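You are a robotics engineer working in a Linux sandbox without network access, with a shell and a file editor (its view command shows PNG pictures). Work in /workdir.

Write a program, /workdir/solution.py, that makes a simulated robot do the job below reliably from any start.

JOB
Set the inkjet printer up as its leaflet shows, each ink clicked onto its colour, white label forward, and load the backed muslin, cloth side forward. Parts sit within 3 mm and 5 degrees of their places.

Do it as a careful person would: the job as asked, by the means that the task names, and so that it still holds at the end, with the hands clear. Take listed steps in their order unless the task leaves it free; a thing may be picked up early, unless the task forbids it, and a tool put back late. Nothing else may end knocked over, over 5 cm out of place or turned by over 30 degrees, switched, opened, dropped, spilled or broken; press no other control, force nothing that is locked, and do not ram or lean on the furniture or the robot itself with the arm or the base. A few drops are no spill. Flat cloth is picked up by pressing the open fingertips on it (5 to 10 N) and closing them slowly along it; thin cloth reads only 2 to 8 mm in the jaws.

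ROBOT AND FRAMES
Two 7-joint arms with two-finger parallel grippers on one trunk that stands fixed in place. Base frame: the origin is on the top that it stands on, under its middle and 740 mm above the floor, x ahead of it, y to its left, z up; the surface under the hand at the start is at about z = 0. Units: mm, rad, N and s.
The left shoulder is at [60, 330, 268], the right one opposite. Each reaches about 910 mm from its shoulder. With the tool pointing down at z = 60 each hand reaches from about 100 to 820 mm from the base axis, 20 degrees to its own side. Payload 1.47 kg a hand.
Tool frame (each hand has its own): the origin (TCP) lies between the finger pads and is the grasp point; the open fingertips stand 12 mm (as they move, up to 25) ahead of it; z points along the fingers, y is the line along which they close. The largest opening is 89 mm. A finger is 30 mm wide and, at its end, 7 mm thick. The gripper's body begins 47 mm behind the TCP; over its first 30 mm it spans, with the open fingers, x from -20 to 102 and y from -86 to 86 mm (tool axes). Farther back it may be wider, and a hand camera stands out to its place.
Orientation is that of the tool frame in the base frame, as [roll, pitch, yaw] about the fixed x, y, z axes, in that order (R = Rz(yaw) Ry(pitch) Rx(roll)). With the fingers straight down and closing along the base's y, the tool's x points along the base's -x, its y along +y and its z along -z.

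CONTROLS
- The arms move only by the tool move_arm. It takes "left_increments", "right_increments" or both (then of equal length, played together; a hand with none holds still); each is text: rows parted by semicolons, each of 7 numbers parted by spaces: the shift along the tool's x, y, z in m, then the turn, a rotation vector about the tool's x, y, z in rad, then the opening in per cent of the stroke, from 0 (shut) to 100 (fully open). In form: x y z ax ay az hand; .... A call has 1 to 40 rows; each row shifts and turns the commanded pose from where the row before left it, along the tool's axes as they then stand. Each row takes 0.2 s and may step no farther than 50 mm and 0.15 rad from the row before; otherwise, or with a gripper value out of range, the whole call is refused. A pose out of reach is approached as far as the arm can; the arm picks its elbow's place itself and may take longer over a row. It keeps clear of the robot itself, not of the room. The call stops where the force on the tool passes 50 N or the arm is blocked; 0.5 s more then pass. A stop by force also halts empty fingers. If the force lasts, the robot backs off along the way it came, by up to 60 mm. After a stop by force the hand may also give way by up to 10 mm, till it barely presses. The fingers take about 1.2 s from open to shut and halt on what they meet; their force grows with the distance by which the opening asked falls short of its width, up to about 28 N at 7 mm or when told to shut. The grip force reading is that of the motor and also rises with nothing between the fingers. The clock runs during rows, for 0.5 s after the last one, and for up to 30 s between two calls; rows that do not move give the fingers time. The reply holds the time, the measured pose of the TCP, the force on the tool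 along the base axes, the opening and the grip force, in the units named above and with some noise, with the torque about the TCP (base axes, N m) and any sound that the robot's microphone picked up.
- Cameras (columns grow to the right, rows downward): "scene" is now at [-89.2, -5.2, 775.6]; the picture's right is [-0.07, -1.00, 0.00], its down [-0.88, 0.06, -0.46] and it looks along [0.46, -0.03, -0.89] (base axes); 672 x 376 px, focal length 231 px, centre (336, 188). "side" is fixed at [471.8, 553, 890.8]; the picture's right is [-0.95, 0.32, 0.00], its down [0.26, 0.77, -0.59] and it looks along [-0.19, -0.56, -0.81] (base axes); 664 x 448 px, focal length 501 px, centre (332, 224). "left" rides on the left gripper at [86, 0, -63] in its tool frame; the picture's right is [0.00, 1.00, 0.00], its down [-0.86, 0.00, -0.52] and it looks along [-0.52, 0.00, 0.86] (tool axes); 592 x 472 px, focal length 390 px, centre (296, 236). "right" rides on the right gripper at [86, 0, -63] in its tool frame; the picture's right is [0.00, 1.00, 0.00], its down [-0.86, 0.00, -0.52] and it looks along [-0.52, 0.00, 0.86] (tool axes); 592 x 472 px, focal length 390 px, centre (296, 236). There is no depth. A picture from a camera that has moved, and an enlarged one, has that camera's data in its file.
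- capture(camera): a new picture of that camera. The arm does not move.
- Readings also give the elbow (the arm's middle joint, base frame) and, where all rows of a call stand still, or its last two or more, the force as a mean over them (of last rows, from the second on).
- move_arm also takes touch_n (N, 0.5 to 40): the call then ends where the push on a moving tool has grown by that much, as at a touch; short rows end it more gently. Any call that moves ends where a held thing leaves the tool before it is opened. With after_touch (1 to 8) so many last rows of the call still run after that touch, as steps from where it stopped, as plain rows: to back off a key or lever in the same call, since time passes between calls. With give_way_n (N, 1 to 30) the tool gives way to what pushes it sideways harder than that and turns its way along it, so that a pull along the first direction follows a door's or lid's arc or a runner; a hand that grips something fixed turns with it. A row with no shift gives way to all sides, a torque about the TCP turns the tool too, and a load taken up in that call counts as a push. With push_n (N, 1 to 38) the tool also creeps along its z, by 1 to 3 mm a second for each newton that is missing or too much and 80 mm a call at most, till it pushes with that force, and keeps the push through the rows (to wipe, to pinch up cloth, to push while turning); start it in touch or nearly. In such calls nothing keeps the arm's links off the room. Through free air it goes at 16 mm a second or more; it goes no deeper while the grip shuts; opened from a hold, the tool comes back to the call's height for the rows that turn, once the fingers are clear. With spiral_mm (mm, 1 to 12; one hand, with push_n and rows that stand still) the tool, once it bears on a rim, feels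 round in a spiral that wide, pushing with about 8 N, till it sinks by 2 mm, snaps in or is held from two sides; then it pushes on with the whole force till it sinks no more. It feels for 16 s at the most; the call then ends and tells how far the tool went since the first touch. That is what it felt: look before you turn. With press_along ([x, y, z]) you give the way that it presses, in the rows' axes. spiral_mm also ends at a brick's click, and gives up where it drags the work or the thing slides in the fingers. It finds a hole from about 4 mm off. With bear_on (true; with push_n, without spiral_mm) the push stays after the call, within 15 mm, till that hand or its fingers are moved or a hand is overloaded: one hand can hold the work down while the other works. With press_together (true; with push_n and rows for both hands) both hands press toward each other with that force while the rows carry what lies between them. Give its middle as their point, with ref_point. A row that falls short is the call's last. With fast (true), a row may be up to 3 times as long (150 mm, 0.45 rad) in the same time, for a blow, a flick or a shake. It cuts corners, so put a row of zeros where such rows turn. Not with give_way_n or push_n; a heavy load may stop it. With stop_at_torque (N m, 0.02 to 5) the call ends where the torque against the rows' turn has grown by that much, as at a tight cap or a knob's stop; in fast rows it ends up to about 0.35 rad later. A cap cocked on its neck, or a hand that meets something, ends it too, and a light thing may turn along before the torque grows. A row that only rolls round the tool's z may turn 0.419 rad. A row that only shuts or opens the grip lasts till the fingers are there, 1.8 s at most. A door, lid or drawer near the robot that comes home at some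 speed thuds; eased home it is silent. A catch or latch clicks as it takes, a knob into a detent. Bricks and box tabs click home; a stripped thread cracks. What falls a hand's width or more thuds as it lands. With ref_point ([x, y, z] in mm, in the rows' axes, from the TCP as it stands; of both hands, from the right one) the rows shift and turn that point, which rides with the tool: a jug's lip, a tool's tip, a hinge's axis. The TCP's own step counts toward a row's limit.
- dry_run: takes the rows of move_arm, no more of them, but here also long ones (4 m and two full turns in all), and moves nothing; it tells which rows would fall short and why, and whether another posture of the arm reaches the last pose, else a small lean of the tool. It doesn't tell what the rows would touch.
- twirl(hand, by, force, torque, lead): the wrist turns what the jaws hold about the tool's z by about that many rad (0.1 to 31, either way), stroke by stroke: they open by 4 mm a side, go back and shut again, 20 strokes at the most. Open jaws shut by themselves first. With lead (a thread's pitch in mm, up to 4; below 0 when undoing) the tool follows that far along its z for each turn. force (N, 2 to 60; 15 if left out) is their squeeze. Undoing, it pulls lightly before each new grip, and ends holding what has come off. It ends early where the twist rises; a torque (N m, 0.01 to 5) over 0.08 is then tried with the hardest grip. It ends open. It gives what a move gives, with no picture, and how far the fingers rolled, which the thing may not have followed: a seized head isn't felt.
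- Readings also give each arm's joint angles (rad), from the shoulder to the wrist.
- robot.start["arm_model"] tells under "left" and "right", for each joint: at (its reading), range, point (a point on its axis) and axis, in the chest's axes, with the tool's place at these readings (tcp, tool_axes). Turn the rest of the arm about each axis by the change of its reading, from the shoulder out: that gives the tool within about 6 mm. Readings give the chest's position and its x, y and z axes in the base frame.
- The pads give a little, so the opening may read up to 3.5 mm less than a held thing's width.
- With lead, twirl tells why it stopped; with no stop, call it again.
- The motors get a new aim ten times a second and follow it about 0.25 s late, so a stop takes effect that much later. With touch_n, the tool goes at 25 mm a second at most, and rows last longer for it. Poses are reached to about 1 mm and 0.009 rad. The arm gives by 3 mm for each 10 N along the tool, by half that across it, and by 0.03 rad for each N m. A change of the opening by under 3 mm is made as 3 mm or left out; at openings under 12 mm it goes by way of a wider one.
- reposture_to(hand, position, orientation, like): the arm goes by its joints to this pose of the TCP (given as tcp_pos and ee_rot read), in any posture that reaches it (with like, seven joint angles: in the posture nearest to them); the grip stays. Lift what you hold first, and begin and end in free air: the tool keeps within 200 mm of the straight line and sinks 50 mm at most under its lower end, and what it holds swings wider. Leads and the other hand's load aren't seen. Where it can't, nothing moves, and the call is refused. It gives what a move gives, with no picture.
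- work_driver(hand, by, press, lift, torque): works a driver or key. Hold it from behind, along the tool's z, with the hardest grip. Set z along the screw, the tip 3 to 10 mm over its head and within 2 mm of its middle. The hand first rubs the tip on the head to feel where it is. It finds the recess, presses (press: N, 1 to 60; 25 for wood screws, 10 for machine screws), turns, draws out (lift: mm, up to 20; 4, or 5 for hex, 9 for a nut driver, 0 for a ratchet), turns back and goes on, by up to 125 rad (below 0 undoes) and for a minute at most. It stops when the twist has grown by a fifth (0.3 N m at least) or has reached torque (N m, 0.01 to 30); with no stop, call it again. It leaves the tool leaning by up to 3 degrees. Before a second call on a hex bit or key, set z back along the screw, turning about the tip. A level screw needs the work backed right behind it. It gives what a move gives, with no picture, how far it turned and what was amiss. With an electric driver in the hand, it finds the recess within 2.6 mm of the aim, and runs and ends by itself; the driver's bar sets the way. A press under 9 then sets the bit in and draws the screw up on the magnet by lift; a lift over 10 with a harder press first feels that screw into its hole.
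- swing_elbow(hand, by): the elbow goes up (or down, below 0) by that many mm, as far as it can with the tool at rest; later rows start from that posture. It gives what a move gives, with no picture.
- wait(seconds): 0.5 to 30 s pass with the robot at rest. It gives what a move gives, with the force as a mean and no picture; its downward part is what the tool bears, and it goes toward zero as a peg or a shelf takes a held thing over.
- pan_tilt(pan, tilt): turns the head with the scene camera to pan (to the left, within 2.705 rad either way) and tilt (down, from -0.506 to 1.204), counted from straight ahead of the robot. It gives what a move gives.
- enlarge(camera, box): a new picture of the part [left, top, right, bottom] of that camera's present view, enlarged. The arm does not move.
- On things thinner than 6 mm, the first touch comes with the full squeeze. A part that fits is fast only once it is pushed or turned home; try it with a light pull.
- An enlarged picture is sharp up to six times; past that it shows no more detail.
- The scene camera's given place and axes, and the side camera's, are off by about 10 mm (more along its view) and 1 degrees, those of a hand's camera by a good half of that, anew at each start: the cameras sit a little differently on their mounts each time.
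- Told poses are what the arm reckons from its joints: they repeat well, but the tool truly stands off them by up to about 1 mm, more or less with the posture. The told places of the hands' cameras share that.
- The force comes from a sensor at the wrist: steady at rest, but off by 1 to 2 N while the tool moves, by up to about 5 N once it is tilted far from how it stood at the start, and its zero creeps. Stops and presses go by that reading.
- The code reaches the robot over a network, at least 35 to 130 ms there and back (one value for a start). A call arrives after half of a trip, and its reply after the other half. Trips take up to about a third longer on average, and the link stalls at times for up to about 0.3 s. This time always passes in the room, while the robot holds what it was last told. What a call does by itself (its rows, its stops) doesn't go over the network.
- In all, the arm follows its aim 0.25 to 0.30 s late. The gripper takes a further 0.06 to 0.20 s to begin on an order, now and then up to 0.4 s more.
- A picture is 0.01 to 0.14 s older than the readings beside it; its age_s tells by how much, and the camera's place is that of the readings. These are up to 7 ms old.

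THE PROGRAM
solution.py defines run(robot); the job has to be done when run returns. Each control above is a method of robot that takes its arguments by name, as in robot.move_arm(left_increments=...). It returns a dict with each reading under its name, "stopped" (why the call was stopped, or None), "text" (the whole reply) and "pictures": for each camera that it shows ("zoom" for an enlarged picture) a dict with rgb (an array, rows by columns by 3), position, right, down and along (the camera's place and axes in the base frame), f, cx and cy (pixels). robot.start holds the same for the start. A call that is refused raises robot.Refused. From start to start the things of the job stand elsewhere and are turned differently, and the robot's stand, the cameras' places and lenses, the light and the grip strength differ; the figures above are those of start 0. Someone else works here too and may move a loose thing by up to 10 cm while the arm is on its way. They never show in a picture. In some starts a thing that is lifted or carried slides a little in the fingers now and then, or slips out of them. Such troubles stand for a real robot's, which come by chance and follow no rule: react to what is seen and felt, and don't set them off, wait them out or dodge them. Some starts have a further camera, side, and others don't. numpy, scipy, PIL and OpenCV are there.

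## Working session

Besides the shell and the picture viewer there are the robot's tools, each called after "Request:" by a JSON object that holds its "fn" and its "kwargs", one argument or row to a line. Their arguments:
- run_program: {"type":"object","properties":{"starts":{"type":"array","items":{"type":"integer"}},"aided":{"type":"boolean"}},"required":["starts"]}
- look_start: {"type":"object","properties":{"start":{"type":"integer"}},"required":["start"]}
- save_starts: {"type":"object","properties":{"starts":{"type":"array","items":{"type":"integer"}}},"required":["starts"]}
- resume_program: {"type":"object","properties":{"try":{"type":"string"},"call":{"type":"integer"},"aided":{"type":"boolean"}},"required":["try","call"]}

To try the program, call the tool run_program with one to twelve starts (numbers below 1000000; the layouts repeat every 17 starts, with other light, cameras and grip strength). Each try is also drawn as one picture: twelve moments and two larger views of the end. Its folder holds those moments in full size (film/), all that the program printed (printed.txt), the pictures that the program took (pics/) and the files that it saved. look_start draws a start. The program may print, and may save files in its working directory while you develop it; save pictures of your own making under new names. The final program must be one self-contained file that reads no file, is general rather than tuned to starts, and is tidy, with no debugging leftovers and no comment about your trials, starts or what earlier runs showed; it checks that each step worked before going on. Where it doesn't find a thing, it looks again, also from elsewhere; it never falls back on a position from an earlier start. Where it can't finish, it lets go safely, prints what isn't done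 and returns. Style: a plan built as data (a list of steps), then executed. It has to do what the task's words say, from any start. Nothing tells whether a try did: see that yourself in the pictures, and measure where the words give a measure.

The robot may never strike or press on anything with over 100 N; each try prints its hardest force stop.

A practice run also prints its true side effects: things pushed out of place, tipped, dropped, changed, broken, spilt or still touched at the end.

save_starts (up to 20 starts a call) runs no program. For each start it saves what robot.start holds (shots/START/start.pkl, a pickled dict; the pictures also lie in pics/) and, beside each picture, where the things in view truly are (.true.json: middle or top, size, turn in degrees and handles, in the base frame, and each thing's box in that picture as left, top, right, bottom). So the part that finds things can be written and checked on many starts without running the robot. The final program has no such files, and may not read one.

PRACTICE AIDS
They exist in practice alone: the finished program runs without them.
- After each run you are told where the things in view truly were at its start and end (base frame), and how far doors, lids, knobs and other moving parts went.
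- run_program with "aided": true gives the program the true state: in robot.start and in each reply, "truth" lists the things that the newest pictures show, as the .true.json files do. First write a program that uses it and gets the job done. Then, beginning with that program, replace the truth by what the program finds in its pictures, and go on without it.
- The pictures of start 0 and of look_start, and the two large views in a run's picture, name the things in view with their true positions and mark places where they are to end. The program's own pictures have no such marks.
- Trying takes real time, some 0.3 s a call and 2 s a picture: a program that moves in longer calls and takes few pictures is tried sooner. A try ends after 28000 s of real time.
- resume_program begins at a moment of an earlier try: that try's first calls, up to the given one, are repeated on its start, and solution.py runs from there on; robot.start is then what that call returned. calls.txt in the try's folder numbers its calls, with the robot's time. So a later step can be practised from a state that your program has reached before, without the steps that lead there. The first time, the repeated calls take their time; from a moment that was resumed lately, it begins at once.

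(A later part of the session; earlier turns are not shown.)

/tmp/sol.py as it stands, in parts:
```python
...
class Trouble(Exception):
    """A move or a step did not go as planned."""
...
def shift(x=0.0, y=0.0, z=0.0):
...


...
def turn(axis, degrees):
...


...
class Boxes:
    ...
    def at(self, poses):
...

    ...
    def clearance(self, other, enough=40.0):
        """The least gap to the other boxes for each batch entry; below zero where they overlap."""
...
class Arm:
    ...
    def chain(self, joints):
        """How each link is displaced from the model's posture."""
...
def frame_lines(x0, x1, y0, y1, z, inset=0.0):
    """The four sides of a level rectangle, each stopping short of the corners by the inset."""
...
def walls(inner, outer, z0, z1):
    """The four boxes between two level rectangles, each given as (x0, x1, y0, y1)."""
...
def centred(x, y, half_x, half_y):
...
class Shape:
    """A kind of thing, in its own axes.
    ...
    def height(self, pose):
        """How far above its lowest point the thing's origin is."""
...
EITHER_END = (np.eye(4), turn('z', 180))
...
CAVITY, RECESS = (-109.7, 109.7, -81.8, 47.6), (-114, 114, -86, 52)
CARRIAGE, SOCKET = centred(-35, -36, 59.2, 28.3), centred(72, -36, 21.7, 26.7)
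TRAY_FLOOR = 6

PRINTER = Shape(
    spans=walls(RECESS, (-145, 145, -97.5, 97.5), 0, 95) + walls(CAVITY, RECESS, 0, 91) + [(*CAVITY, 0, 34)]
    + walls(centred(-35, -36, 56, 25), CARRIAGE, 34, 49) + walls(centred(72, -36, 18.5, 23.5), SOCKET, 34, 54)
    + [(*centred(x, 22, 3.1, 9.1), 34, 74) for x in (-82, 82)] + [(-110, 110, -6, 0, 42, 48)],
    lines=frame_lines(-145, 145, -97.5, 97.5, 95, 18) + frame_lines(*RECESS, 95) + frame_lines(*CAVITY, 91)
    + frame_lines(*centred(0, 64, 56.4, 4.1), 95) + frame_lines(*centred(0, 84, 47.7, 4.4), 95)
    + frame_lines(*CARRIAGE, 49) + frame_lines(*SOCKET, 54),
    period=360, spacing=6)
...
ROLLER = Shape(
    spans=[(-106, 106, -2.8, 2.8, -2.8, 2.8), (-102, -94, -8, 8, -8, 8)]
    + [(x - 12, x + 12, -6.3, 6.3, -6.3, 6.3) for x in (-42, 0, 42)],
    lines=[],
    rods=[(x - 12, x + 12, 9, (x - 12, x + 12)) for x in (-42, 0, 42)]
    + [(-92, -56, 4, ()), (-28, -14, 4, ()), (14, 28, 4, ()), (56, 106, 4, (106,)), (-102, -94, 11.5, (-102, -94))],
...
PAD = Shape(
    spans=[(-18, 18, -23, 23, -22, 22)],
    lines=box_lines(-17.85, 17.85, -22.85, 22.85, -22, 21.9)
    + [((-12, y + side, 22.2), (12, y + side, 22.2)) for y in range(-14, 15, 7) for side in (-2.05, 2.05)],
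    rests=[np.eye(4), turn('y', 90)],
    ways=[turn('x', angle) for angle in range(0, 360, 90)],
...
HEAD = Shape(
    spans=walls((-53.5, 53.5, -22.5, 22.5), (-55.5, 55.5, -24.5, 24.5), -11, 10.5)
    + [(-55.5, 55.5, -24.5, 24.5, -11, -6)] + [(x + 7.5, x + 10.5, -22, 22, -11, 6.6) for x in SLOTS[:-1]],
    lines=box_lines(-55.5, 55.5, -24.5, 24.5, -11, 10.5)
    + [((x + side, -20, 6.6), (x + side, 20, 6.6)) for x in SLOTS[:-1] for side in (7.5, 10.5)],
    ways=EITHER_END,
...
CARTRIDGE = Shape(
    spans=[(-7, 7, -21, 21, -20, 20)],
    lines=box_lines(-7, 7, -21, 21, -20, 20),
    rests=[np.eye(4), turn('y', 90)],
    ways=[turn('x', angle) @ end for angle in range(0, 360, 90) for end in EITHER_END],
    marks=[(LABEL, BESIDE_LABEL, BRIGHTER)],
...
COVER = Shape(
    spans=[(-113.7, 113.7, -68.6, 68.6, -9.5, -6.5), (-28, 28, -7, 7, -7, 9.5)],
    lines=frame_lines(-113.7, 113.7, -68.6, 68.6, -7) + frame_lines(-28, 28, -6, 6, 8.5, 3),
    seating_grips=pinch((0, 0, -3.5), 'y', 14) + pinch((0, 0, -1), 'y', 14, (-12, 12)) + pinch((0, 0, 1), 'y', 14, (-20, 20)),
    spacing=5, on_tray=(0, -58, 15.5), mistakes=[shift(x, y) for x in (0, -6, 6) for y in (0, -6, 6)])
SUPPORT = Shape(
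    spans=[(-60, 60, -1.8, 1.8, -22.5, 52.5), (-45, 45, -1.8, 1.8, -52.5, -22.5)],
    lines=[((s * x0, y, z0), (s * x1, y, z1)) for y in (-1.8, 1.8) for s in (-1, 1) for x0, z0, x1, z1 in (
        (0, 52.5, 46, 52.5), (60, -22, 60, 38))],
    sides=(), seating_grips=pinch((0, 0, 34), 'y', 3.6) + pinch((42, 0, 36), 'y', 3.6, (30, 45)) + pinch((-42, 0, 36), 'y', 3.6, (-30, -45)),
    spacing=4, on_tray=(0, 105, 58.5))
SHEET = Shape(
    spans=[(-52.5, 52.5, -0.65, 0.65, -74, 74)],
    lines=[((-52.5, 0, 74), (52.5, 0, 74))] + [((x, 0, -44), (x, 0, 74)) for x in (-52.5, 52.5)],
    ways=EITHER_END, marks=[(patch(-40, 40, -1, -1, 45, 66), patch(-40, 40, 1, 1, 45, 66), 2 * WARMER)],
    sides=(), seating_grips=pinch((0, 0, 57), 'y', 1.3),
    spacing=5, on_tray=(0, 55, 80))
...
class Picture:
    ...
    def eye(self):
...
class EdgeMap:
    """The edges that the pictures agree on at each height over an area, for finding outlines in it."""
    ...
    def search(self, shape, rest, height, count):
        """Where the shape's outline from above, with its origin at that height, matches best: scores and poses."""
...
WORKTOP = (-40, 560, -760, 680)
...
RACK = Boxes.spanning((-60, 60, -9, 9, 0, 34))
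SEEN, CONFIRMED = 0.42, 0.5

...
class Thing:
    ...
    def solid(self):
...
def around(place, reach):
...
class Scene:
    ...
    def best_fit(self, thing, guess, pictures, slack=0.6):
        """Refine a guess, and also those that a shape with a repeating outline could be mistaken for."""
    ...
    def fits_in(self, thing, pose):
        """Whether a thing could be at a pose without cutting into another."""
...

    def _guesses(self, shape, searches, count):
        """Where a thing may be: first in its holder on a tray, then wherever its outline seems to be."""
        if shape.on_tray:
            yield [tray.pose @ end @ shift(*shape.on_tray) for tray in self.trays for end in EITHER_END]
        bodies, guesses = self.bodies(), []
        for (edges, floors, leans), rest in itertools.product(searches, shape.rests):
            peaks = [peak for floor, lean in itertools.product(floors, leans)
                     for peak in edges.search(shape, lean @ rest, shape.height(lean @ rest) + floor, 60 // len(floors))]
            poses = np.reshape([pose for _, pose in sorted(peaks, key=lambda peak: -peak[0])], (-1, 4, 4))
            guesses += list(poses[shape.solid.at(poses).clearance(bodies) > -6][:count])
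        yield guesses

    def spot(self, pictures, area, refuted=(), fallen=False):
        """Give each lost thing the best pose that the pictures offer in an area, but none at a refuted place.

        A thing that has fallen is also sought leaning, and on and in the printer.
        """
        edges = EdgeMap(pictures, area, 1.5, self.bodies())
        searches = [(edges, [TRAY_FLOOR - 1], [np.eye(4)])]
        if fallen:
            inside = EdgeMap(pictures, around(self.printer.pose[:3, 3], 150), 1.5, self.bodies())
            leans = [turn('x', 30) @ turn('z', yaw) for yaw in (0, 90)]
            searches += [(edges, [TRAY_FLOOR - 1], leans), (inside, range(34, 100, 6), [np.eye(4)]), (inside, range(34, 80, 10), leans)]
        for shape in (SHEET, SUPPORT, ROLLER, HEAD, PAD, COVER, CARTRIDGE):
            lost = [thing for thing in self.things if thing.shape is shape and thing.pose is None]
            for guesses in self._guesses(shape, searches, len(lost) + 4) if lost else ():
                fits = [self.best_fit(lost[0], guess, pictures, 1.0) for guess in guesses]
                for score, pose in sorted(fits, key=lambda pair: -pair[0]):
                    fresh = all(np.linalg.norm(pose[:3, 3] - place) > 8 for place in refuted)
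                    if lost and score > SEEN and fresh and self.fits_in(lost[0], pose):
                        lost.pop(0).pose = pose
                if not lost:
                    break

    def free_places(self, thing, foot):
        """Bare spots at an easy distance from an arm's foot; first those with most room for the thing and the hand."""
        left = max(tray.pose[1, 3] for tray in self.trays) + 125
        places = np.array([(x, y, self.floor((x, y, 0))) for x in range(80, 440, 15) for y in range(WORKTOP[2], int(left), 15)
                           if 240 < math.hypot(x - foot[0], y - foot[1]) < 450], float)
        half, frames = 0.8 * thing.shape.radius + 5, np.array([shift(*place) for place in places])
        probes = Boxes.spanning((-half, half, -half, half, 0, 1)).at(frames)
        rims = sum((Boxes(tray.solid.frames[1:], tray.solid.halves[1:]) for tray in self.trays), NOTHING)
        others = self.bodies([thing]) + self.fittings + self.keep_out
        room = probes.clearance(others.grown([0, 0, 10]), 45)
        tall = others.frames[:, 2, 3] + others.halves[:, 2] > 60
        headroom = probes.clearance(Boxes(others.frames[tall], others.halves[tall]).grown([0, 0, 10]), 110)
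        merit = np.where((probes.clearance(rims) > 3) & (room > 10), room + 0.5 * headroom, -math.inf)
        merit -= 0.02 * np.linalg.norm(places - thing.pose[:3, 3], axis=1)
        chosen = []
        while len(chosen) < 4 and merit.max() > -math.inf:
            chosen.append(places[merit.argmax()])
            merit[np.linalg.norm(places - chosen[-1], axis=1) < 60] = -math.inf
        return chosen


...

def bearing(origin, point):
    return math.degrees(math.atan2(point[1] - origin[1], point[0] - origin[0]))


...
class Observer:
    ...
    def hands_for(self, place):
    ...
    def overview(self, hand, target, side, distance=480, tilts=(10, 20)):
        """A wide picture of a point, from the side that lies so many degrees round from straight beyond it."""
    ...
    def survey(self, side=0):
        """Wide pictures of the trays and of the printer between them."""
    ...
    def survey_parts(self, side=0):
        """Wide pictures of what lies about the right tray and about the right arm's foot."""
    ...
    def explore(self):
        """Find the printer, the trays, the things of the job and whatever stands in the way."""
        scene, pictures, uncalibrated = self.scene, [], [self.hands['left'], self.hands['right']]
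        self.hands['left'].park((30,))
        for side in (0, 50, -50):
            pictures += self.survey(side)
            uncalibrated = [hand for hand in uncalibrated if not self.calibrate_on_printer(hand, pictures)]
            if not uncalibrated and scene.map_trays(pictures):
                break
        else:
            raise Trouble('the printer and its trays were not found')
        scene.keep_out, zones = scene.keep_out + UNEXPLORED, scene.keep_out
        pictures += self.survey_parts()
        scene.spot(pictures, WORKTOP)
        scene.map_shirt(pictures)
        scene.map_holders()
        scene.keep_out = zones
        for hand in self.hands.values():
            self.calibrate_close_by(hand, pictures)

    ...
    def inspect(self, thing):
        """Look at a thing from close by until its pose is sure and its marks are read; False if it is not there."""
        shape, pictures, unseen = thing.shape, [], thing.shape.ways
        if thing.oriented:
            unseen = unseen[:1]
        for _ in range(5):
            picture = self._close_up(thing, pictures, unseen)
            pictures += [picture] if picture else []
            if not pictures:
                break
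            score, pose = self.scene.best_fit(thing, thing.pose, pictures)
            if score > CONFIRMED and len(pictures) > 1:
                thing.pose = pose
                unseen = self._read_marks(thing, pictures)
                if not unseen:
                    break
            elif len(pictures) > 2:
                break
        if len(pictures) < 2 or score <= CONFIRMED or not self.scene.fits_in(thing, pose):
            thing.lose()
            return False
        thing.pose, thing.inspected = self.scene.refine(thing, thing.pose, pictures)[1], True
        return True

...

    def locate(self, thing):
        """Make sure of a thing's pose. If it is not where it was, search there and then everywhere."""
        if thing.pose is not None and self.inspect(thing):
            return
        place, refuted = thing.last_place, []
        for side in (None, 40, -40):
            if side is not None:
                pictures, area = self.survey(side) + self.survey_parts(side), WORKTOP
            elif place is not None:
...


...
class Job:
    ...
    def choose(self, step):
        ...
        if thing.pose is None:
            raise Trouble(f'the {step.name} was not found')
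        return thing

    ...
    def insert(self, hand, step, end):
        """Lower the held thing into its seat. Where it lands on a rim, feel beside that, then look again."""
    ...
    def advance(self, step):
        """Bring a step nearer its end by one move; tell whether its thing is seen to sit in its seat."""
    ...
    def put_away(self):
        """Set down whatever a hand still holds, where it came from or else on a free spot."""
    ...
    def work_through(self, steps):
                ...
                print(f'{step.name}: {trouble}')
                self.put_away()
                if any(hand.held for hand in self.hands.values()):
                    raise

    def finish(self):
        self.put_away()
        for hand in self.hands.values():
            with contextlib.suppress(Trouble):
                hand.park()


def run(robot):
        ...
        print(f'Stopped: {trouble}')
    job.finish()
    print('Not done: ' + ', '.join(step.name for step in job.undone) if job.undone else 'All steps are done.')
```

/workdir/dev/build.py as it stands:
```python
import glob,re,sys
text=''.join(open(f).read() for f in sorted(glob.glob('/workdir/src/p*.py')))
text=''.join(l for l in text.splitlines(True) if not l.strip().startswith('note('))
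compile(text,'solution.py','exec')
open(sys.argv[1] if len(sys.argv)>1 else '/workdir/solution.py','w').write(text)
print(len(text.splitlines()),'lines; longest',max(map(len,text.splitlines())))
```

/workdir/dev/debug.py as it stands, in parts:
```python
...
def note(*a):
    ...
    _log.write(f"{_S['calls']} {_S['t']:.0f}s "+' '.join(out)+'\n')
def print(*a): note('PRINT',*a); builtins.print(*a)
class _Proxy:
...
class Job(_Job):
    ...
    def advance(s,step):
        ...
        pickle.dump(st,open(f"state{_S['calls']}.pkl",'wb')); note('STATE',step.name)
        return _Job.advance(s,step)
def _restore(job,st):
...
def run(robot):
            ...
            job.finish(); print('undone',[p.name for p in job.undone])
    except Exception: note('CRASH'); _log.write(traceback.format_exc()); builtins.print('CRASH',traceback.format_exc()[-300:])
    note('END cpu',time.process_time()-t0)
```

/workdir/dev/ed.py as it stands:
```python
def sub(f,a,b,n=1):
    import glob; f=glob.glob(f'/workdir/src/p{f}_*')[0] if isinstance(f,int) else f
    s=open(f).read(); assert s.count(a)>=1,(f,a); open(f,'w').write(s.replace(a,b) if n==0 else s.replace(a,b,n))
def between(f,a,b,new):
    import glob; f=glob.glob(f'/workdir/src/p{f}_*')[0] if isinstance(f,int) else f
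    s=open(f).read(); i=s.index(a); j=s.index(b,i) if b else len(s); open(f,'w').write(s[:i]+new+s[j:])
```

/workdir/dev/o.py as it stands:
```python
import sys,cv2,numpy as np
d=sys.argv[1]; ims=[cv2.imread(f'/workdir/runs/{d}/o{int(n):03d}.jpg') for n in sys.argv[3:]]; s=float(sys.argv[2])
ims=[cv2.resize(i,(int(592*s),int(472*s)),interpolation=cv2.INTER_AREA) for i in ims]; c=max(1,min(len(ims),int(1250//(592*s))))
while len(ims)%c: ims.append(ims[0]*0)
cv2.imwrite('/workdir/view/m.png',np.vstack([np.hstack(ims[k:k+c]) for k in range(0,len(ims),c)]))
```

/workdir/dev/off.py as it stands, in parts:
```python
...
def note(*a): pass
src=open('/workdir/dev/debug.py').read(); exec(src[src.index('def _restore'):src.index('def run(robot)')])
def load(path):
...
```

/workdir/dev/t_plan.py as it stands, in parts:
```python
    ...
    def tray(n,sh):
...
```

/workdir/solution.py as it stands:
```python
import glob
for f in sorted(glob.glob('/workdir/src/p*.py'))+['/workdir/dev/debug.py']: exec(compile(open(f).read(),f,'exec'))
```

```bash
cd /workdir; rm -rf runs/017_start*/pics runs/011_* runs/00[2-9]_*/film; cat > /tmp/e.py <<'EOF'
import sys; sys.path.insert(0,'dev')
from ed import *
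between(3,"PRINTER = Shape(","    lines=frame_lines(-145",'''PRINTER = Shape(
    spans=walls(RECESS, (-145, 145, -97.5, 55), 0, 95) + walls(CAVITY, RECESS, 0, 91) + [(*CAVITY, 0, 34)]
    + walls(SHEET_SLOT, (-145, 145, 54, 75), 0, 95) + [(*SHEET_SLOT, 0, 50)]
    + walls(SUPPORT_SLOT, (-145, 145, 74, 97.5), 0, 95) + [(*SUPPORT_SLOT, 0, 68)]
    + walls(centred(-35, -36, 56, 25), CARRIAGE, 34, 49) + walls(centred(72, -36, 18.5, 23.5), SOCKET, 34, 54)
    + [(*centred(x, y, 3.1, half), 34, top) for x in (-82, 82) for y, half, top in BEARING] + [(-110, 110, -6, 0, 42, 48)],
''')
sub(3,"frame_lines(*centred(0, 64, 56.4, 4.1), 95) + frame_lines(*centred(0, 84, 47.7, 4.4), 95)","frame_lines(*SHEET_SLOT, 95) + frame_lines(*SUPPORT_SLOT, 95)")
sub(3,"TRAY_FLOOR = 6","SHEET_SLOT, SUPPORT_SLOT = centred(0, 64, 56.4, 4.1), centred(0, 84, 47.7, 4.4)\nBEARING = ((15.2, 2.3, 74), (22, 5, 62), (28.8, 2.3, 74))\nTRAY_FLOOR = 6")
sub(5,"SEEN, CONFIRMED = 0.42, 0.5","SEEN, CONFIRMED, CERTAIN = 0.42, 0.5, 0.66")
between(5,"    def _guesses(","    def free_places(",'''    def _guesses(self, shape, searches, count):
        """Where a thing may be: first in its holder on a tray, then wherever its outline seems to be."""
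        if shape.on_tray:
            yield [tray.pose @ end @ shift(*shape.on_tray) for tray in self.trays for end in EITHER_END]
        bodies = self.bodies()
        for edges, floors, leans in searches:
            guesses = []
            for rest in shape.rests:
                peaks = [peak for floor, lean in itertools.product(floors, leans)
                         for peak in edges.search(shape, lean @ rest, shape.height(lean @ rest) + floor, 60 // len(floors))]
                poses = np.reshape([pose for _, pose in sorted(peaks, key=lambda peak: -peak[0])], (-1, 4, 4))
                guesses += list(poses[shape.solid.at(poses).clearance(bodies) > -6][:count])
            yield guesses

    def sightings(self, thing, pictures, searches, count=5):
        """The poses at which the pictures may show a thing, search by search and the likeliest first."""
        for guesses in self._guesses(thing.shape, searches, count):
            fits = [self.best_fit(thing, guess, pictures, 1.0) for guess in guesses]
            yield [(score, pose) for score, pose in sorted(fits, key=lambda pair: -pair[0]) if score > SEEN]

    def searches(self, pictures, area, fallen=False):
        """Edge maps with the heights and leans to try in them. A fallen thing may lean, and lie on or in the printer."""
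        edges, level = EdgeMap(pictures, area, 1.5, self.bodies()), [np.eye(4)]
        if not fallen:
            return [(edges, [TRAY_FLOOR - 1], level)]
        inside = EdgeMap(pictures, around(self.printer.pose[:3, 3], 150), 1.5, self.bodies())
        leans = [turn('x', 30) @ turn('z', yaw) for yaw in (0, 90)]
        return [(edges, [TRAY_FLOOR - 1], level), (inside, range(34, 100, 6), level),
                (edges, [TRAY_FLOOR - 1], leans), (inside, range(34, 80, 10), leans)]

    def spot_all(self, pictures):
        """Give each thing the best pose that pictures of the whole worktop offer."""
        searches = self.searches(pictures, WORKTOP)
        for shape in (SHEET, SUPPORT, ROLLER, HEAD, PAD, COVER, CARTRIDGE):
            lost = [thing for thing in self.things if thing.shape is shape]
            for score, pose in itertools.chain.from_iterable(self.sightings(lost[0], pictures, searches, len(lost) + 4)):
                if self.fits_in(lost[0], pose):
                    lost.pop(0).pose = pose
                    note('spotted', pose, score)
                if not lost:
                    break

''')
sub(7,"scene.spot(pictures, WORKTOP)","scene.spot_all(pictures)")
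sub(7,"if len(pictures) < 2 or score <= CONFIRMED or not self.scene.fits_in(thing, pose):","if len(pictures) < 2 or score <= (CONFIRMED if thing.oriented else CERTAIN) or not self.scene.fits_in(thing, pose):")
between(7,"    def locate(",None,'''    def _search(self, thing, pictures, area, refuted):
        """Inspect the places where wide pictures seem to show a lost thing, the plain ones first; tell whether it was found."""
        searches, doubtful = self.scene.searches(pictures, area, thing.last_place is not None), []
        for sightings in itertools.chain(self.scene.sightings(thing, pictures, searches), [None]):
            if sightings is None:
                sightings = sorted(doubtful, key=lambda pair: -pair[0])
            else:
                doubtful += [(score, pose) for score, pose in sightings if score <= CERTAIN]
                sightings = [(score, pose) for score, pose in sightings if score > CERTAIN]
            for score, pose in [pair for pair in sightings if self.scene.fits_in(thing, pair[1])][:3]:
                if all(np.linalg.norm(pose[:3, 3] - place) > 8 for place in refuted):
                    note('spotted', thing, pose, score)
                    refuted.append(pose[:3, 3])
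                    thing.pose = pose
                    if self.inspect(thing):
                        return True
        return False

    def locate(self, thing):
        """Make sure of a thing's pose. If it is not where it was, search there and then everywhere."""
        if thing.pose is not None and self.inspect(thing):
            return
        place, refuted = thing.last_place, []
        if place is not None:
            hand = self.hands_for(place)[0]
            pictures = [picture for side in (-90, 0, 90)
                        for picture in self.overview(hand, (*place[:2], 20), side, 380, (10, 20, 30))]
            if self._search(thing, pictures, around(place, 190), refuted):
                return
        for side in (40, -40):
            if self._search(thing, self.survey(side) + self.survey_parts(side), WORKTOP, refuted):
                return
        raise Lost(f'the {thing.name} was not found')
''')
sub(7,"def bearing(",'''class Lost(Trouble):
    """A thing was sought everywhere and not found."""


def bearing(''')
sub(8,"            raise Trouble(f'the {step.name} was not found')","            raise Lost(f'the {step.name} was not found')")
sub(8,'''                self.put_away()
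                if any(hand.held for hand in self.hands.values()):
                    raise
''','''                moves[step] += 5 * isinstance(trouble, Lost)
                self.withdraw()
                if any(hand.held for hand in self.hands.values()):
                    raise
''')
sub(8,'''    def finish(self):
        self.put_away()
        for hand in self.hands.values():
''','''    def withdraw(self):
        """Empty both hands and take them out of the way."""
        self.put_away()
        for hand in 2 * list(self.hands.values()):
''')
sub(8,"job.finish()","job.withdraw()")
f='dev/debug.py'
sub(f,"job.finish()","job.withdraw()")
sub(f,"        return _Job.advance(s,step)","""        if time.process_time()>_O['cpu'] or _S.get('troubles',0)>_O['troubles']: raise KeyboardInterrupt('dev limit')
        return _Job.advance(s,step)
    def work_through(s,steps):
        if steps[0].number in _O['only']: _Job.work_through(s,steps)""")
sub(f,"def print(*a): note('PRINT',*a); builtins.print(*a)","""_O=dict(cpu=700,troubles=8,only=range(9),quiet=True); _O.update(eval(open('/workdir/dev/opts.txt').read()))
def print(*a):
    note('PRINT',*a); _S['troubles']=_S.get('troubles',0)+1
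    if not _O['quiet'] or str(a[0]).startswith(('Stopped','All')): builtins.print(*a)""")
sub(f,"    except Exception: note('CRASH')","    except KeyboardInterrupt: note('DEV LIMIT'); builtins.print('dev limit')\n    except Exception: note('CRASH')")
EOF
python3 /tmp/e.py; echo "dict(only=(6,7,8),cpu=400,troubles=4)" > dev/opts.txt; python3 dev/build.py /tmp/sol.py; cat dev/off.py; grep -n "spot(" dev/*.py src/*
```

```text
1833 lines; longest 141
# offline job from a state pickle
exec(open('/workdir/dev/lib.py').read())
def note(*a): pass
src=open('/workdir/dev/debug.py').read(); exec(src[src.index('def _restore'):src.index('def run(robot)')])
def load(path):
    st=pickle.load(open('/workdir/runs/'+path,'rb')); R=type('R',(),dict(start=st['start'],Refused=Exception))(); job=Job(R); _restore(job,st); return job
def near(job,x,y): return min((t for t in job.scene.things if t.pose is not None),key=lambda t:np.hypot(t.pose[0,3]-x,t.pose[1,3]-y))
import json
from PIL import Image
def pic(job,run,name,hand=None):
    b=f'/workdir/runs/{run}/pics/{name}'; d=json.load(open(b+'.json')); d['rgb']=np.array(Image.open(b+'.png').convert('RGB'))
    hand=hand or name.split('_')[1]; p=Picture(d,job.hands[hand].camera,NOTHING); p.raw=d['rgb']; return p
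dev/t11.py:7:t0=time.time(); job.scene.spot(ps,around(t.last_place,190),(),True); print(time.time()-t0,t.pose)
dev/t_sc.py:13:    sc.spot(V,WORKTOP); t2=time.time(); sc.map_shirt(V); F=sc.fittings
```

Request:
{"fn": "run_program", "kwargs": {
  "starts": [17,18,24],
  "aided": true
}}

```text
start 17: the program ran to its end; ended at 588 s after 392 calls; force stops 0; side effects: none; picture: runs/018_start17/film.png
truly, at the start (base frame, mm): inkjet printer middle [305.0, -24.0, 48.0], turned 2.0 degrees; feed roller middle [436.0, -333.0, 22.0], turned -95.0 degrees; waste ink pad middle [154.0, -418.0, 22.0], turned -153.0 degrees; print head middle [371.0, -287.0, 17.0], turned -95.0 degrees; printer cover middle [282.0, 264.0, 16.0], turned -91.0 degrees; sheet support middle [445.0, 261.0, 59.0], turned -91.0 degrees; backed muslin sheet middle [397.0, 262.0, 80.0], turned -91.0 degrees; black ink cartridge middle [306.0, -252.0, 26.0], turned -95.0 degrees; grey ink cartridge middle [239.0, -246.0, 26.0], turned -95.0 degrees; blue ink cartridge middle [291.0, -282.0, 13.0], turned 62.0 degrees; pink ink cartridge middle [254.0, -473.0, 7.0], turned -66.0 degrees; yellow ink cartridge middle [294.0, -391.0, 26.0], turned -95.0 degrees; red ink cartridge middle [222.0, -373.0, 13.0], turned 95.0 degrees; green t-shirt middle [326.0, -612.0, 32.0], its own corners (two of the hem, then the upper outer ends) [[331.0, -691.0, 1.0], [322.0, -619.0, 1.0], [424.0, -562.0, 1.0], [249.0, -667.0, 1.0]], the middle of its top edge [348.0, -528.0, 5.0], 20% lying open; printer cover board middle [340.0, 263.0, 17.0], turned -91.0 degrees; printer leaflet middle [605.0, -342.0, 133.0], turned -90.0 degrees
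truly, at the end (base frame, mm): inkjet printer middle [305.0, -24.0, 48.0], turned 2.0 degrees; feed roller middle [436.0, -333.0, 22.0], turned -95.0 degrees; waste ink pad middle [154.0, -418.0, 22.0], turned -153.0 degrees; print head middle [371.0, -287.0, 17.0], turned -95.0 degrees; printer cover middle [306.0, -41.0, 100.0], turned -178.0 degrees; sheet support middle [302.0, 60.0, 121.0], turned 2.0 degrees; backed muslin sheet middle [303.0, 37.0, 124.0], turned 2.0 degrees; black ink cartridge middle [306.0, -252.0, 26.0], turned -95.0 degrees; grey ink cartridge middle [239.0, -246.0, 26.0], turned -95.0 degrees; blue ink cartridge middle [291.0, -282.0, 13.0], turned 62.0 degrees; pink ink cartridge middle [254.0, -473.0, 7.0], turned -66.0 degrees; yellow ink cartridge middle [294.0, -391.0, 26.0], turned -95.0 degrees; red ink cartridge middle [222.0, -373.0, 13.0], turned 95.0 degrees; green t-shirt middle [326.0, -612.0, 32.0], its own corners (two of the hem, then the upper outer ends) [[331.0, -691.0, 1.0], [322.0, -619.0, 1.0], [424.0, -562.0, 1.0], [249.0, -667.0, 1.0]], the middle of its top edge [348.0, -528.0, 5.0], 20% lying open; ink tank board middle [332.0, -324.0, 15.0], turned -95.0 degrees
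dev limit

start 18: the program ran to its end; ended at 609 s after 410 calls; force stops 0; side effects: none; picture: runs/018_start18/film.png
truly, at the start (base frame, mm): inkjet printer middle [280.0, 166.0, 48.0], turned -90.0 degrees; feed roller middle [444.0, -126.0, 22.0], turned -89.0 degrees; waste ink pad middle [247.0, -130.0, 28.0], turned -8.0 degrees; print head middle [374.0, -88.0, 17.0], turned -89.0 degrees; printer cover middle [277.0, 470.0, 16.0], turned -90.0 degrees; sheet support middle [440.0, 470.0, 59.0], turned -90.0 degrees; backed muslin sheet middle [392.0, 470.0, 80.0], turned -90.0 degrees; black ink cartridge middle [306.0, -59.0, 26.0], turned -89.0 degrees; grey ink cartridge middle [170.0, -52.0, 7.0], turned -56.0 degrees; blue ink cartridge middle [308.0, -129.0, 26.0], turned -89.0 degrees; pink ink cartridge middle [121.0, -213.0, 7.0], turned 129.0 degrees; yellow ink cartridge middle [351.0, -209.0, 13.0], turned 19.0 degrees; red ink cartridge middle [239.0, -198.0, 13.0], turned 87.0 degrees; ink tank board middle [340.0, -129.0, 15.0], turned -89.0 degrees; printer leaflet middle [615.0, -152.0, 133.0], turned -90.0 degrees; printer cover board middle [335.0, 470.0, 17.0], turned -90.0 degrees
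truly, at the end (base frame, mm): inkjet printer middle [280.0, 166.0, 48.0], turned -90.0 degrees; feed roller middle [444.0, -126.0, 22.0], turned -89.0 degrees; waste ink pad middle [247.0, -130.0, 28.0], turned -8.0 degrees; print head middle [374.0, -88.0, 17.0], turned -89.0 degrees; printer cover middle [263.0, 165.0, 100.0], turned 90.0 degrees; sheet support middle [364.0, 166.0, 121.0], turned 90.0 degrees; backed muslin sheet middle [342.0, 166.0, 124.0], turned -90.0 degrees; black ink cartridge middle [306.0, -59.0, 26.0], turned -89.0 degrees; grey ink cartridge middle [170.0, -52.0, 7.0], turned -56.0 degrees; blue ink cartridge middle [308.0, -129.0, 26.0], turned -89.0 degrees; pink ink cartridge middle [121.0, -213.0, 7.0], turned 129.0 degrees; yellow ink cartridge middle [351.0, -209.0, 13.0], turned 19.0 degrees; red ink cartridge middle [239.0, -198.0, 13.0], turned 87.0 degrees; green t-shirt middle [326.0, -412.0, 32.0], its own corners (two of the hem, then the upper outer ends) [[331.0, -491.0, 1.0], [322.0, -419.0, 1.0], [424.0, -362.0, 1.0], [249.0, -467.0, 1.0]], the middle of its top edge [348.0, -328.0, 5.0], 20% lying open; printer cover board middle [333.0, 470.0, 17.0], turned -90.0 degrees

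start 24: the program ran to its end; ended at 618 s after 430 calls; force stops 0; side effects: none; picture: runs/018_start24/film.png
truly, at the start (base frame, mm): inkjet printer middle [311.0, 148.0, 48.0], turned -174.0 degrees; feed roller middle [460.0, -130.0, 22.0], turned -90.0 degrees; waste ink pad middle [202.0, -295.0, 22.0], turned -94.0 degrees; print head middle [390.0, -90.0, 17.0], turned -90.0 degrees; printer cover middle [285.0, 453.0, 16.0], turned -82.0 degrees; sheet support middle [446.0, 475.0, 59.0], turned -82.0 degrees; backed muslin sheet middle [399.0, 469.0, 80.0], turned -82.0 degrees; black ink cartridge middle [338.0, -67.0, 13.0], turned -9.0 degrees; grey ink cartridge middle [77.0, -183.0, 7.0], turned -35.0 degrees; blue ink cartridge middle [323.0, -130.0, 26.0], turned -90.0 degrees; pink ink cartridge middle [293.0, -170.0, 13.0], turned 30.0 degrees; yellow ink cartridge middle [365.0, -222.0, 13.0], turned 0.0 degrees; red ink cartridge middle [88.0, -54.0, 7.0], turned 130.0 degrees; ink tank board middle [355.0, -130.0, 15.0], turned -90.0 degrees; printer leaflet middle [609.0, -150.0, 133.0], turned -91.0 degrees; printer cover board middle [342.0, 461.0, 17.0], turned -82.0 degrees
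truly, at the end (base frame, mm): inkjet printer middle [311.0, 148.0, 48.0], turned -174.0 degrees; feed roller middle [460.0, -130.0, 22.0], turned -90.0 degrees; waste ink pad middle [202.0, -295.0, 22.0], turned -94.0 degrees; print head middle [390.0, -90.0, 17.0], turned -90.0 degrees; printer cover middle [310.0, 164.0, 100.0], turned -174.0 degrees; sheet support middle [319.0, 64.0, 121.0], turned -174.0 degrees; backed muslin sheet middle [318.0, 83.0, 124.0], turned -174.0 degrees; black ink cartridge middle [338.0, -67.0, 13.0], turned -9.0 degrees; grey ink cartridge middle [77.0, -183.0, 7.0], turned -35.0 degrees; blue ink cartridge middle [323.0, -130.0, 26.0], turned -90.0 degrees; pink ink cartridge middle [293.0, -170.0, 13.0], turned 30.0 degrees; yellow ink cartridge middle [365.0, -222.0, 13.0], turned 0.0 degrees; red ink cartridge middle [88.0, -54.0, 7.0], turned 130.0 degrees; green t-shirt middle [326.0, -412.0, 32.0], its own corners (two of the hem, then the upper outer ends) [[330.0, -491.0, 1.0], [322.0, -419.0, 1.0], [424.0, -363.0, 1.0], [249.0, -467.0, 1.0]], the middle of its top edge [348.0, -328.0, 5.0], 20% lying open; printer cover board middle [342.0, 461.0, 17.0], turned -82.0 degrees
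```

```bash
cd /workdir; for s in 17 18 24; do echo == $s; grep -A70 -m1 "advance cover" runs/018_start$s/log.txt | grep -v " view \|marks\|inspected\|STATE" | cut -c1-150 | head -42; done
```

```text
== 17
180 293s advance cover None 306.28 -85.00 86.89
192 310s hover cover (281.9,266.2,15.5|-91/0) 0.85 o33 right [ 0. 0. -1.] ~printe[-0.09 2.16 -0.47]
214 338s hold cover (306.9,-38.8,171.4|-179/0) 0.55 o34 o35 [0.4 -1.0 0.8|-0.0 0.1 -0.0] ~printe[0.9 1.18 0.38]
214 338s host printer (306.5,-22.7,0.0|2/0) 0.00 o36 [0.0 -0.0 0.0|0.0 0.0 0.0] ~inkjet[ 1.54 1.3 -48. ]
224 352s insert (0, 0) -0.52 [0.0 0.6 -0.2|-0.2 -0.2 179.8] [0.6, -0.4, -0.8]
234 365s advance cover None 1.20 1.24 0.11
234 365s advance sheet support None 246.13 -62.50 86.86
244 379s hover sheet support (446.0,261.5,58.5|-91/0) 0.81 o39 left [ 0.01 0.5 -0.87] ~sheet [ 0.99 0.45 -0.5 ]
266 408s hold sheet support (304.2,61.8,192.2|2/0) 0.75 o40 o41 [0.5 1.1 -0.1|0.0 -0.3 0.0] ~sheet [1.22 0.81 0.21]
266 408s host printer (307.2,-22.4,-0.0|2/0) 0.91 o42 [0.7 0.3 -0.0|0.0 -0.0 -0.0] ~inkjet[ 2.2 1.64 -48. ]
276 425s insert (0, 0) 2.42 [-0.6 0.0 3.0|-0.1 0.3 -0.2] [-1.2, 0.5, -1.8]
286 437s advance sheet support None 1.36 -0.92 0.27
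286 437s advance muslin sheet None 240.60 -43.10 93.30
294 445s hover muslin sheet (400.1,262.9,80.9|-91/1) 0.64 o45 left [-0.02 0. -1. ] ~backed[3.08 0.93 0.9 ]
316 474s hold muslin sheet (304.6,41.9,193.3|2/0) 0.68 o46 o47 [1.0 0.4 -1.0|-0.0 -0.2 -0.0] ~backed[ 0.6 -0.06 0.25]
316 474s host printer (306.9,-22.6,-0.0|2/0) 0.92 o48 [-0.4 -0.2 0.0|-0.0 -0.0 -0.0] ~inkjet[ 1.85 1.38 -48. ]
326 492s insert (0, 0) 0.16 [-0.9 0.2 1.2|-0.1 0.2 0.0] [-0.4, 0.6, -0.9]
342 514s advance muslin sheet None 1.81 12.58 0.44
353 528s hover muslin sheet (304.3,38.6,136.6|2/0) 0.34 o53 right [-0. 0. -1.] ~backed[ 1.26 1.58 12.58]
353 528s PRINT muslin sheet: the muslin sheet is no longer where it was
362 540s advance muslin sheet None 4.56 2.96 1.69
362 540s PRINT muslin sheet: no grip fits the muslin sheet where it lies
371 554s advance muslin sheet None 4.71 2.24 1.90
371 554s PRINT muslin sheet: no grip fits the muslin sheet where it lies
380 568s advance muslin sheet None 4.42 1.97 1.93
380 568s PRINT muslin sheet: no grip fits the muslin sheet where it lies
389 582s advance muslin sheet None 4.75 2.01 1.84
389 582s PRINT muslin sheet: no grip fits the muslin sheet where it lies
392 588s DEV LIMIT
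392 588s END cpu 79.22
== 18
178 284s advance cover None 304.73 -85.00 0.15
186 296s hover cover (275.8,470.8,15.5|-90/0) 0.87 o34 left [ 0. -0.21 -0.98] ~printe[-1.17 0.79 -0.52]
210 332s hold cover (260.3,167.4,165.7|89/0) 0.61 o35 o36 [0.5 0.9 -4.8|0.0 0.2 -0.0] ~printe[-0.7 0.4 -0.27]
210 332s host printer (278.7,166.0,0.0|-90/0) 0.76 o37 [-0.0 0.1 0.0|0.0 -0.0 0.1] ~inkjet[ -1.29 -0. -48. ]
220 346s insert (0, 0) 0.52 [0.7 0.1 0.8|-0.4 -0.2 -179.8] [0.0, 0.4, -1.9]
230 357s advance cover None 0.36 1.77 0.07
230 357s advance sheet support None 314.13 -62.50 0.10
239 370s hover sheet support (438.5,470.8,58.5|-90/0) 0.71 o40 left [ 0.01 -0.5 -0.87] ~sheet [-1.54 0.8 -0.5 ]
262 405s hold sheet support (362.1,165.1,193.0|90/0) 0.74 o41 o42 [-0.8 1.1 1.9|0.0 0.1 -0.0] ~sheet [ 0.12 -0.89 1.99]
262 405s host printer (278.6,165.7,0.0|-90/0) 0.91 o43 [0.3 -0.1 0.0|0.0 -0.0 -0.1] ~inkjet[ -1.38 -0.27 -48. ]
272 422s insert (0, 0) 1.20 [-0.1 0.2 1.6|0.2 -0.1 179.8] [0.1, -0.2, 0.1]
282 434s advance sheet support None 1.47 -0.19 0.05
282 434s advance muslin sheet None 308.52 -43.13 1.39
290 445s hover muslin sheet (391.7,470.3,80.9|-90/1) 0.29 o46 left [-0.02 -0.01 -1. ] ~backed[5.67 0.3 0.87]
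290 445s PRINT muslin sheet: the muslin sheet is no longer where it was
299 458s advance muslin sheet None 307.83 -44.01 1.71
307 466s hover muslin sheet (385.0,470.5,80.0|-90/2) 0.64 o49 left [ 0.03 0. -1. ] ~backed[-1.04 0.54 -0.01]
333 500s hold muslin sheet (342.3,165.2,194.1|-90/0) 0.59 o50 o51 [0.3 -0.2 -0.7|0.0 -0.1 -0.0] ~backed[ 0.25 0.2 -0.89]
333 500s host printer (278.7,166.1,0.0|-90/0) 0.92 o52 [-0.4 0.1 0.0|-0.0 0.0 -0.1] ~inkjet[ -1.32 0.13 -48. ]
343 517s insert (0, 0) -0.49 [-0.1 1.0 0.5|0.4 -0.1 -0.4] [-0.4, 0.3, -0.7]
353 531s advance muslin sheet None 5.76 1.98 0.09
361 541s hover muslin sheet (349.1,167.7,126.0|-90/0) 0.50 o55 left [-0. 0. -1.] ~backed[3.11 1.66 1.98]
388 574s hold muslin sheet (342.6,163.2,192.5|-90/0) 0.53 o56 o57 [1.5 -0.3 -2.7|0.0 0.2 -0.0] ~backed[-0.36 0.23 -0.46]
388 574s host printer (278.7,166.0,-0.0|-90/0) 0.92 o58 [0.1 -0.0 -0.0|0.0 -0.0 0.1] ~inkjet[ -1.33 0.02 -48. ]
398 592s insert (0, 0) 0.03 [-0.3 -0.8 1.0|-0.2 0.1 0.1] [0.2, 0.2, -0.6]
408 605s advance muslin sheet None 0.77 0.49 0.21
410 609s PRINT Not done: feed roller, waste pad, print head, black ink, grey ink, blue ink, pink ink, yellow ink, red ink
410 609s END cpu 79.84
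== 24
196 312s advance cover None 289.01 -85.00 87.53
204 320s hover cover (285.0,452.5,15.5|-82/0) 0.82 o38 left [ 0.05 -0.34 -0.94] ~printe[-0.05 -0.49 -0.53]
227 350s hold cover (309.1,163.6,171.2|-174/0) 0.55 o39 o40 [0.4 0.1 0.0|0.0 0.6 -0.0] ~printe[-0.9 -0.36 0.2 ]
227 350s host printer (311.6,147.0,0.0|-174/0) 0.00 o41 [0.0 0.0 0.0|0.0 0.0 -0.0] ~inkjet[ 0.64 -1.03 -48. ]
236 363s insert (0, 0) 3.57 [-0.4 0.3 3.8|0.0 0.4 0.0] [-0.7, 0.1, -1.5]
241 368s insert (-1, 0) 4.07 [0.0 -0.2 4.4|-0.0 -0.2 0.1] [-0.5, 0.3, -1.4]
246 374s insert (1, 0) 0.67 [0.1 -0.2 1.0|-0.0 -0.0 -0.1] [-0.5, 0.7, -1.2]
256 386s advance cover None 0.19 0.67 0.05
256 386s advance sheet support None 429.95 -62.50 87.59
264 396s hover sheet support (446.0,474.6,58.5|-82/0) 0.73 o44 left [ 0.07 -0.5 -0.87] ~sheet [-0.04 -0.42 -0.5 ]
286 424s hold sheet support (322.5,63.0,188.1|-175/3) 0.62 o45 o46 [-2.9 0.7 -3.2|-0.0 2.9 -0.0] ~sheet [ 0.5 -1.04 0.08]
286 424s host printer (311.7,147.1,-0.0|-174/0) 0.79 o47 [-0.1 -0.2 -0.0|0.0 0.0 -0.0] ~inkjet[ 0.7 -0.87 -48. ]
296 442s insert (0, 0) 1.05 [0.6 0.0 1.6|-0.0 -0.2 0.3] [-0.7, -0.1, -0.8]
306 453s advance sheet support None 0.81 -0.80 0.04
306 453s advance muslin sheet None 393.35 -43.02 92.53
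314 463s hover muslin sheet (399.4,468.1,81.0|-82/1) 0.48 o50 left [-0.02 -0.01 -1. ] ~backed[ 0.41 -0.86 0.98]
336 490s hold muslin sheet (319.5,83.6,189.7|-174/1) 0.60 o51 o52 [-1.4 0.4 -5.1|-0.0 0.9 -0.0] ~backed[ 0.46 -0.37 -0.25]
336 490s host printer (311.7,146.6,-0.0|-174/0) 0.83 o53 [0.0 0.5 -0.0|0.0 -0.0 0.0] ~inkjet[ 0.71 -1.4 -48. ]
346 508s insert (0, 0) -0.56 [1.2 -0.6 0.4|0.0 -0.2 -0.0] [0.1, 0.4, 0.2]
359 525s advance muslin sheet None 5.46 -0.11 0.06
367 533s hover muslin sheet (316.8,77.4,123.9|-175/0) 0.63 o57 left [ 0.01 -0.01 -1. ] ~backed[ 0.84 -3.63 -0.11]
390 562s hold muslin sheet (319.1,81.9,194.6|-174/0) 0.62 o58 o59 [-0.8 0.4 0.0|0.0 0.1 -0.0] ~backed[ 1.05 -0.09 -0.36]
390 562s host printer (311.7,146.7,-0.0|-174/0) 0.85 o60 [-0.0 -0.1 -0.0|0.0 -0.0 0.0] ~inkjet[ 0.72 -1.34 -48. ]
400 579s insert (0, 0) 0.93 [-0.8 0.7 1.9|0.0 0.1 0.0] [-0.3, 0.3, 0.4]
422 606s spotted muslin sheet (318.8,81.6,125.0|5/0) 0.68 ~backed[ 0.76 -1.4 1. ]
428 614s advance muslin sheet None 1.27 1.88 0.07
430 618s PRINT Not done: feed roller, waste pad, print head, black ink, grey ink, blue ink, pink ink, yellow ink, red ink
430 618s END cpu 81.68
```

```bash
cd /workdir; sed -n '/326 492s insert/,$p' runs/018_start17/log.txt | cut -c1-150 | head -24; python3 dev/o.py 018_start17 0.7 49 50 51 52 53 54 55 46 47
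```

```text
326 492s insert (0, 0) 0.16 [-0.9 0.2 1.2|-0.1 0.2 0.0] [-0.4, 0.6, -0.9]
329 496s STATE muslin sheet
333 500s view muslin sheet (296.0,45.9,126.4|1/3) 0.59 o49 ~backed[-7.03 8.91 2.43]
336 505s view muslin sheet (301.4,40.9,124.1|2/7) 0.40 o50 ~backed[-1.63 3.91 0.14]
339 508s view muslin sheet (304.2,39.6,136.5|1/0) 0.51 o51 ~backed[ 1.24 2.6 12.48]
339 508s marks [0.34 nan]
342 514s view muslin sheet (304.2,39.6,136.6|2/0) 0.61 o52 ~backed[ 1.22 2.57 12.59]
342 514s marks [ 0.32 -0.32]
342 514s inspected muslin sheet (304.2,39.6,136.6|2/0) 0.61 ~backed[ 1.22 2.58 12.58]
342 514s advance muslin sheet None 1.81 12.58 0.44
353 528s hover muslin sheet (304.3,38.6,136.6|2/0) 0.34 o53 right [-0. 0. -1.] ~backed[ 1.26 1.58 12.58]
353 528s PRINT muslin sheet: the muslin sheet is no longer where it was
356 533s STATE muslin sheet
359 536s view muslin sheet (308.1,39.2,136.3|2/0) 0.58 o54 ~backed[ 5.09 2.21 12.33]
362 540s view muslin sheet (304.6,36.6,129.3|2/1) 0.72 o55 ~backed[ 1.6 -0.39 5.28]
362 540s marks [ 0.19 -0.19]
362 540s inspected muslin sheet (304.6,36.8,127.0|2/2) 0.72 ~backed[ 1.6 -0.21 2.96]
362 540s advance muslin sheet None 4.56 2.96 1.69
362 540s PRINT muslin sheet: no grip fits the muslin sheet where it lies
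365 546s STATE muslin sheet
368 551s view muslin sheet (302.9,36.0,127.0|1/2) 0.67 o56 ~backed[-0.09 -1.03 3.01]
371 554s view muslin sheet (304.6,36.6,126.2|2/2) 0.77 o57 ~backed[ 1.58 -0.37 2.24]
371 554s marks [ 0.19 -0.19]
371 554s inspected muslin sheet (304.6,36.6,126.2|2/2) 0.77 ~backed[ 1.58 -0.36 2.24]
```

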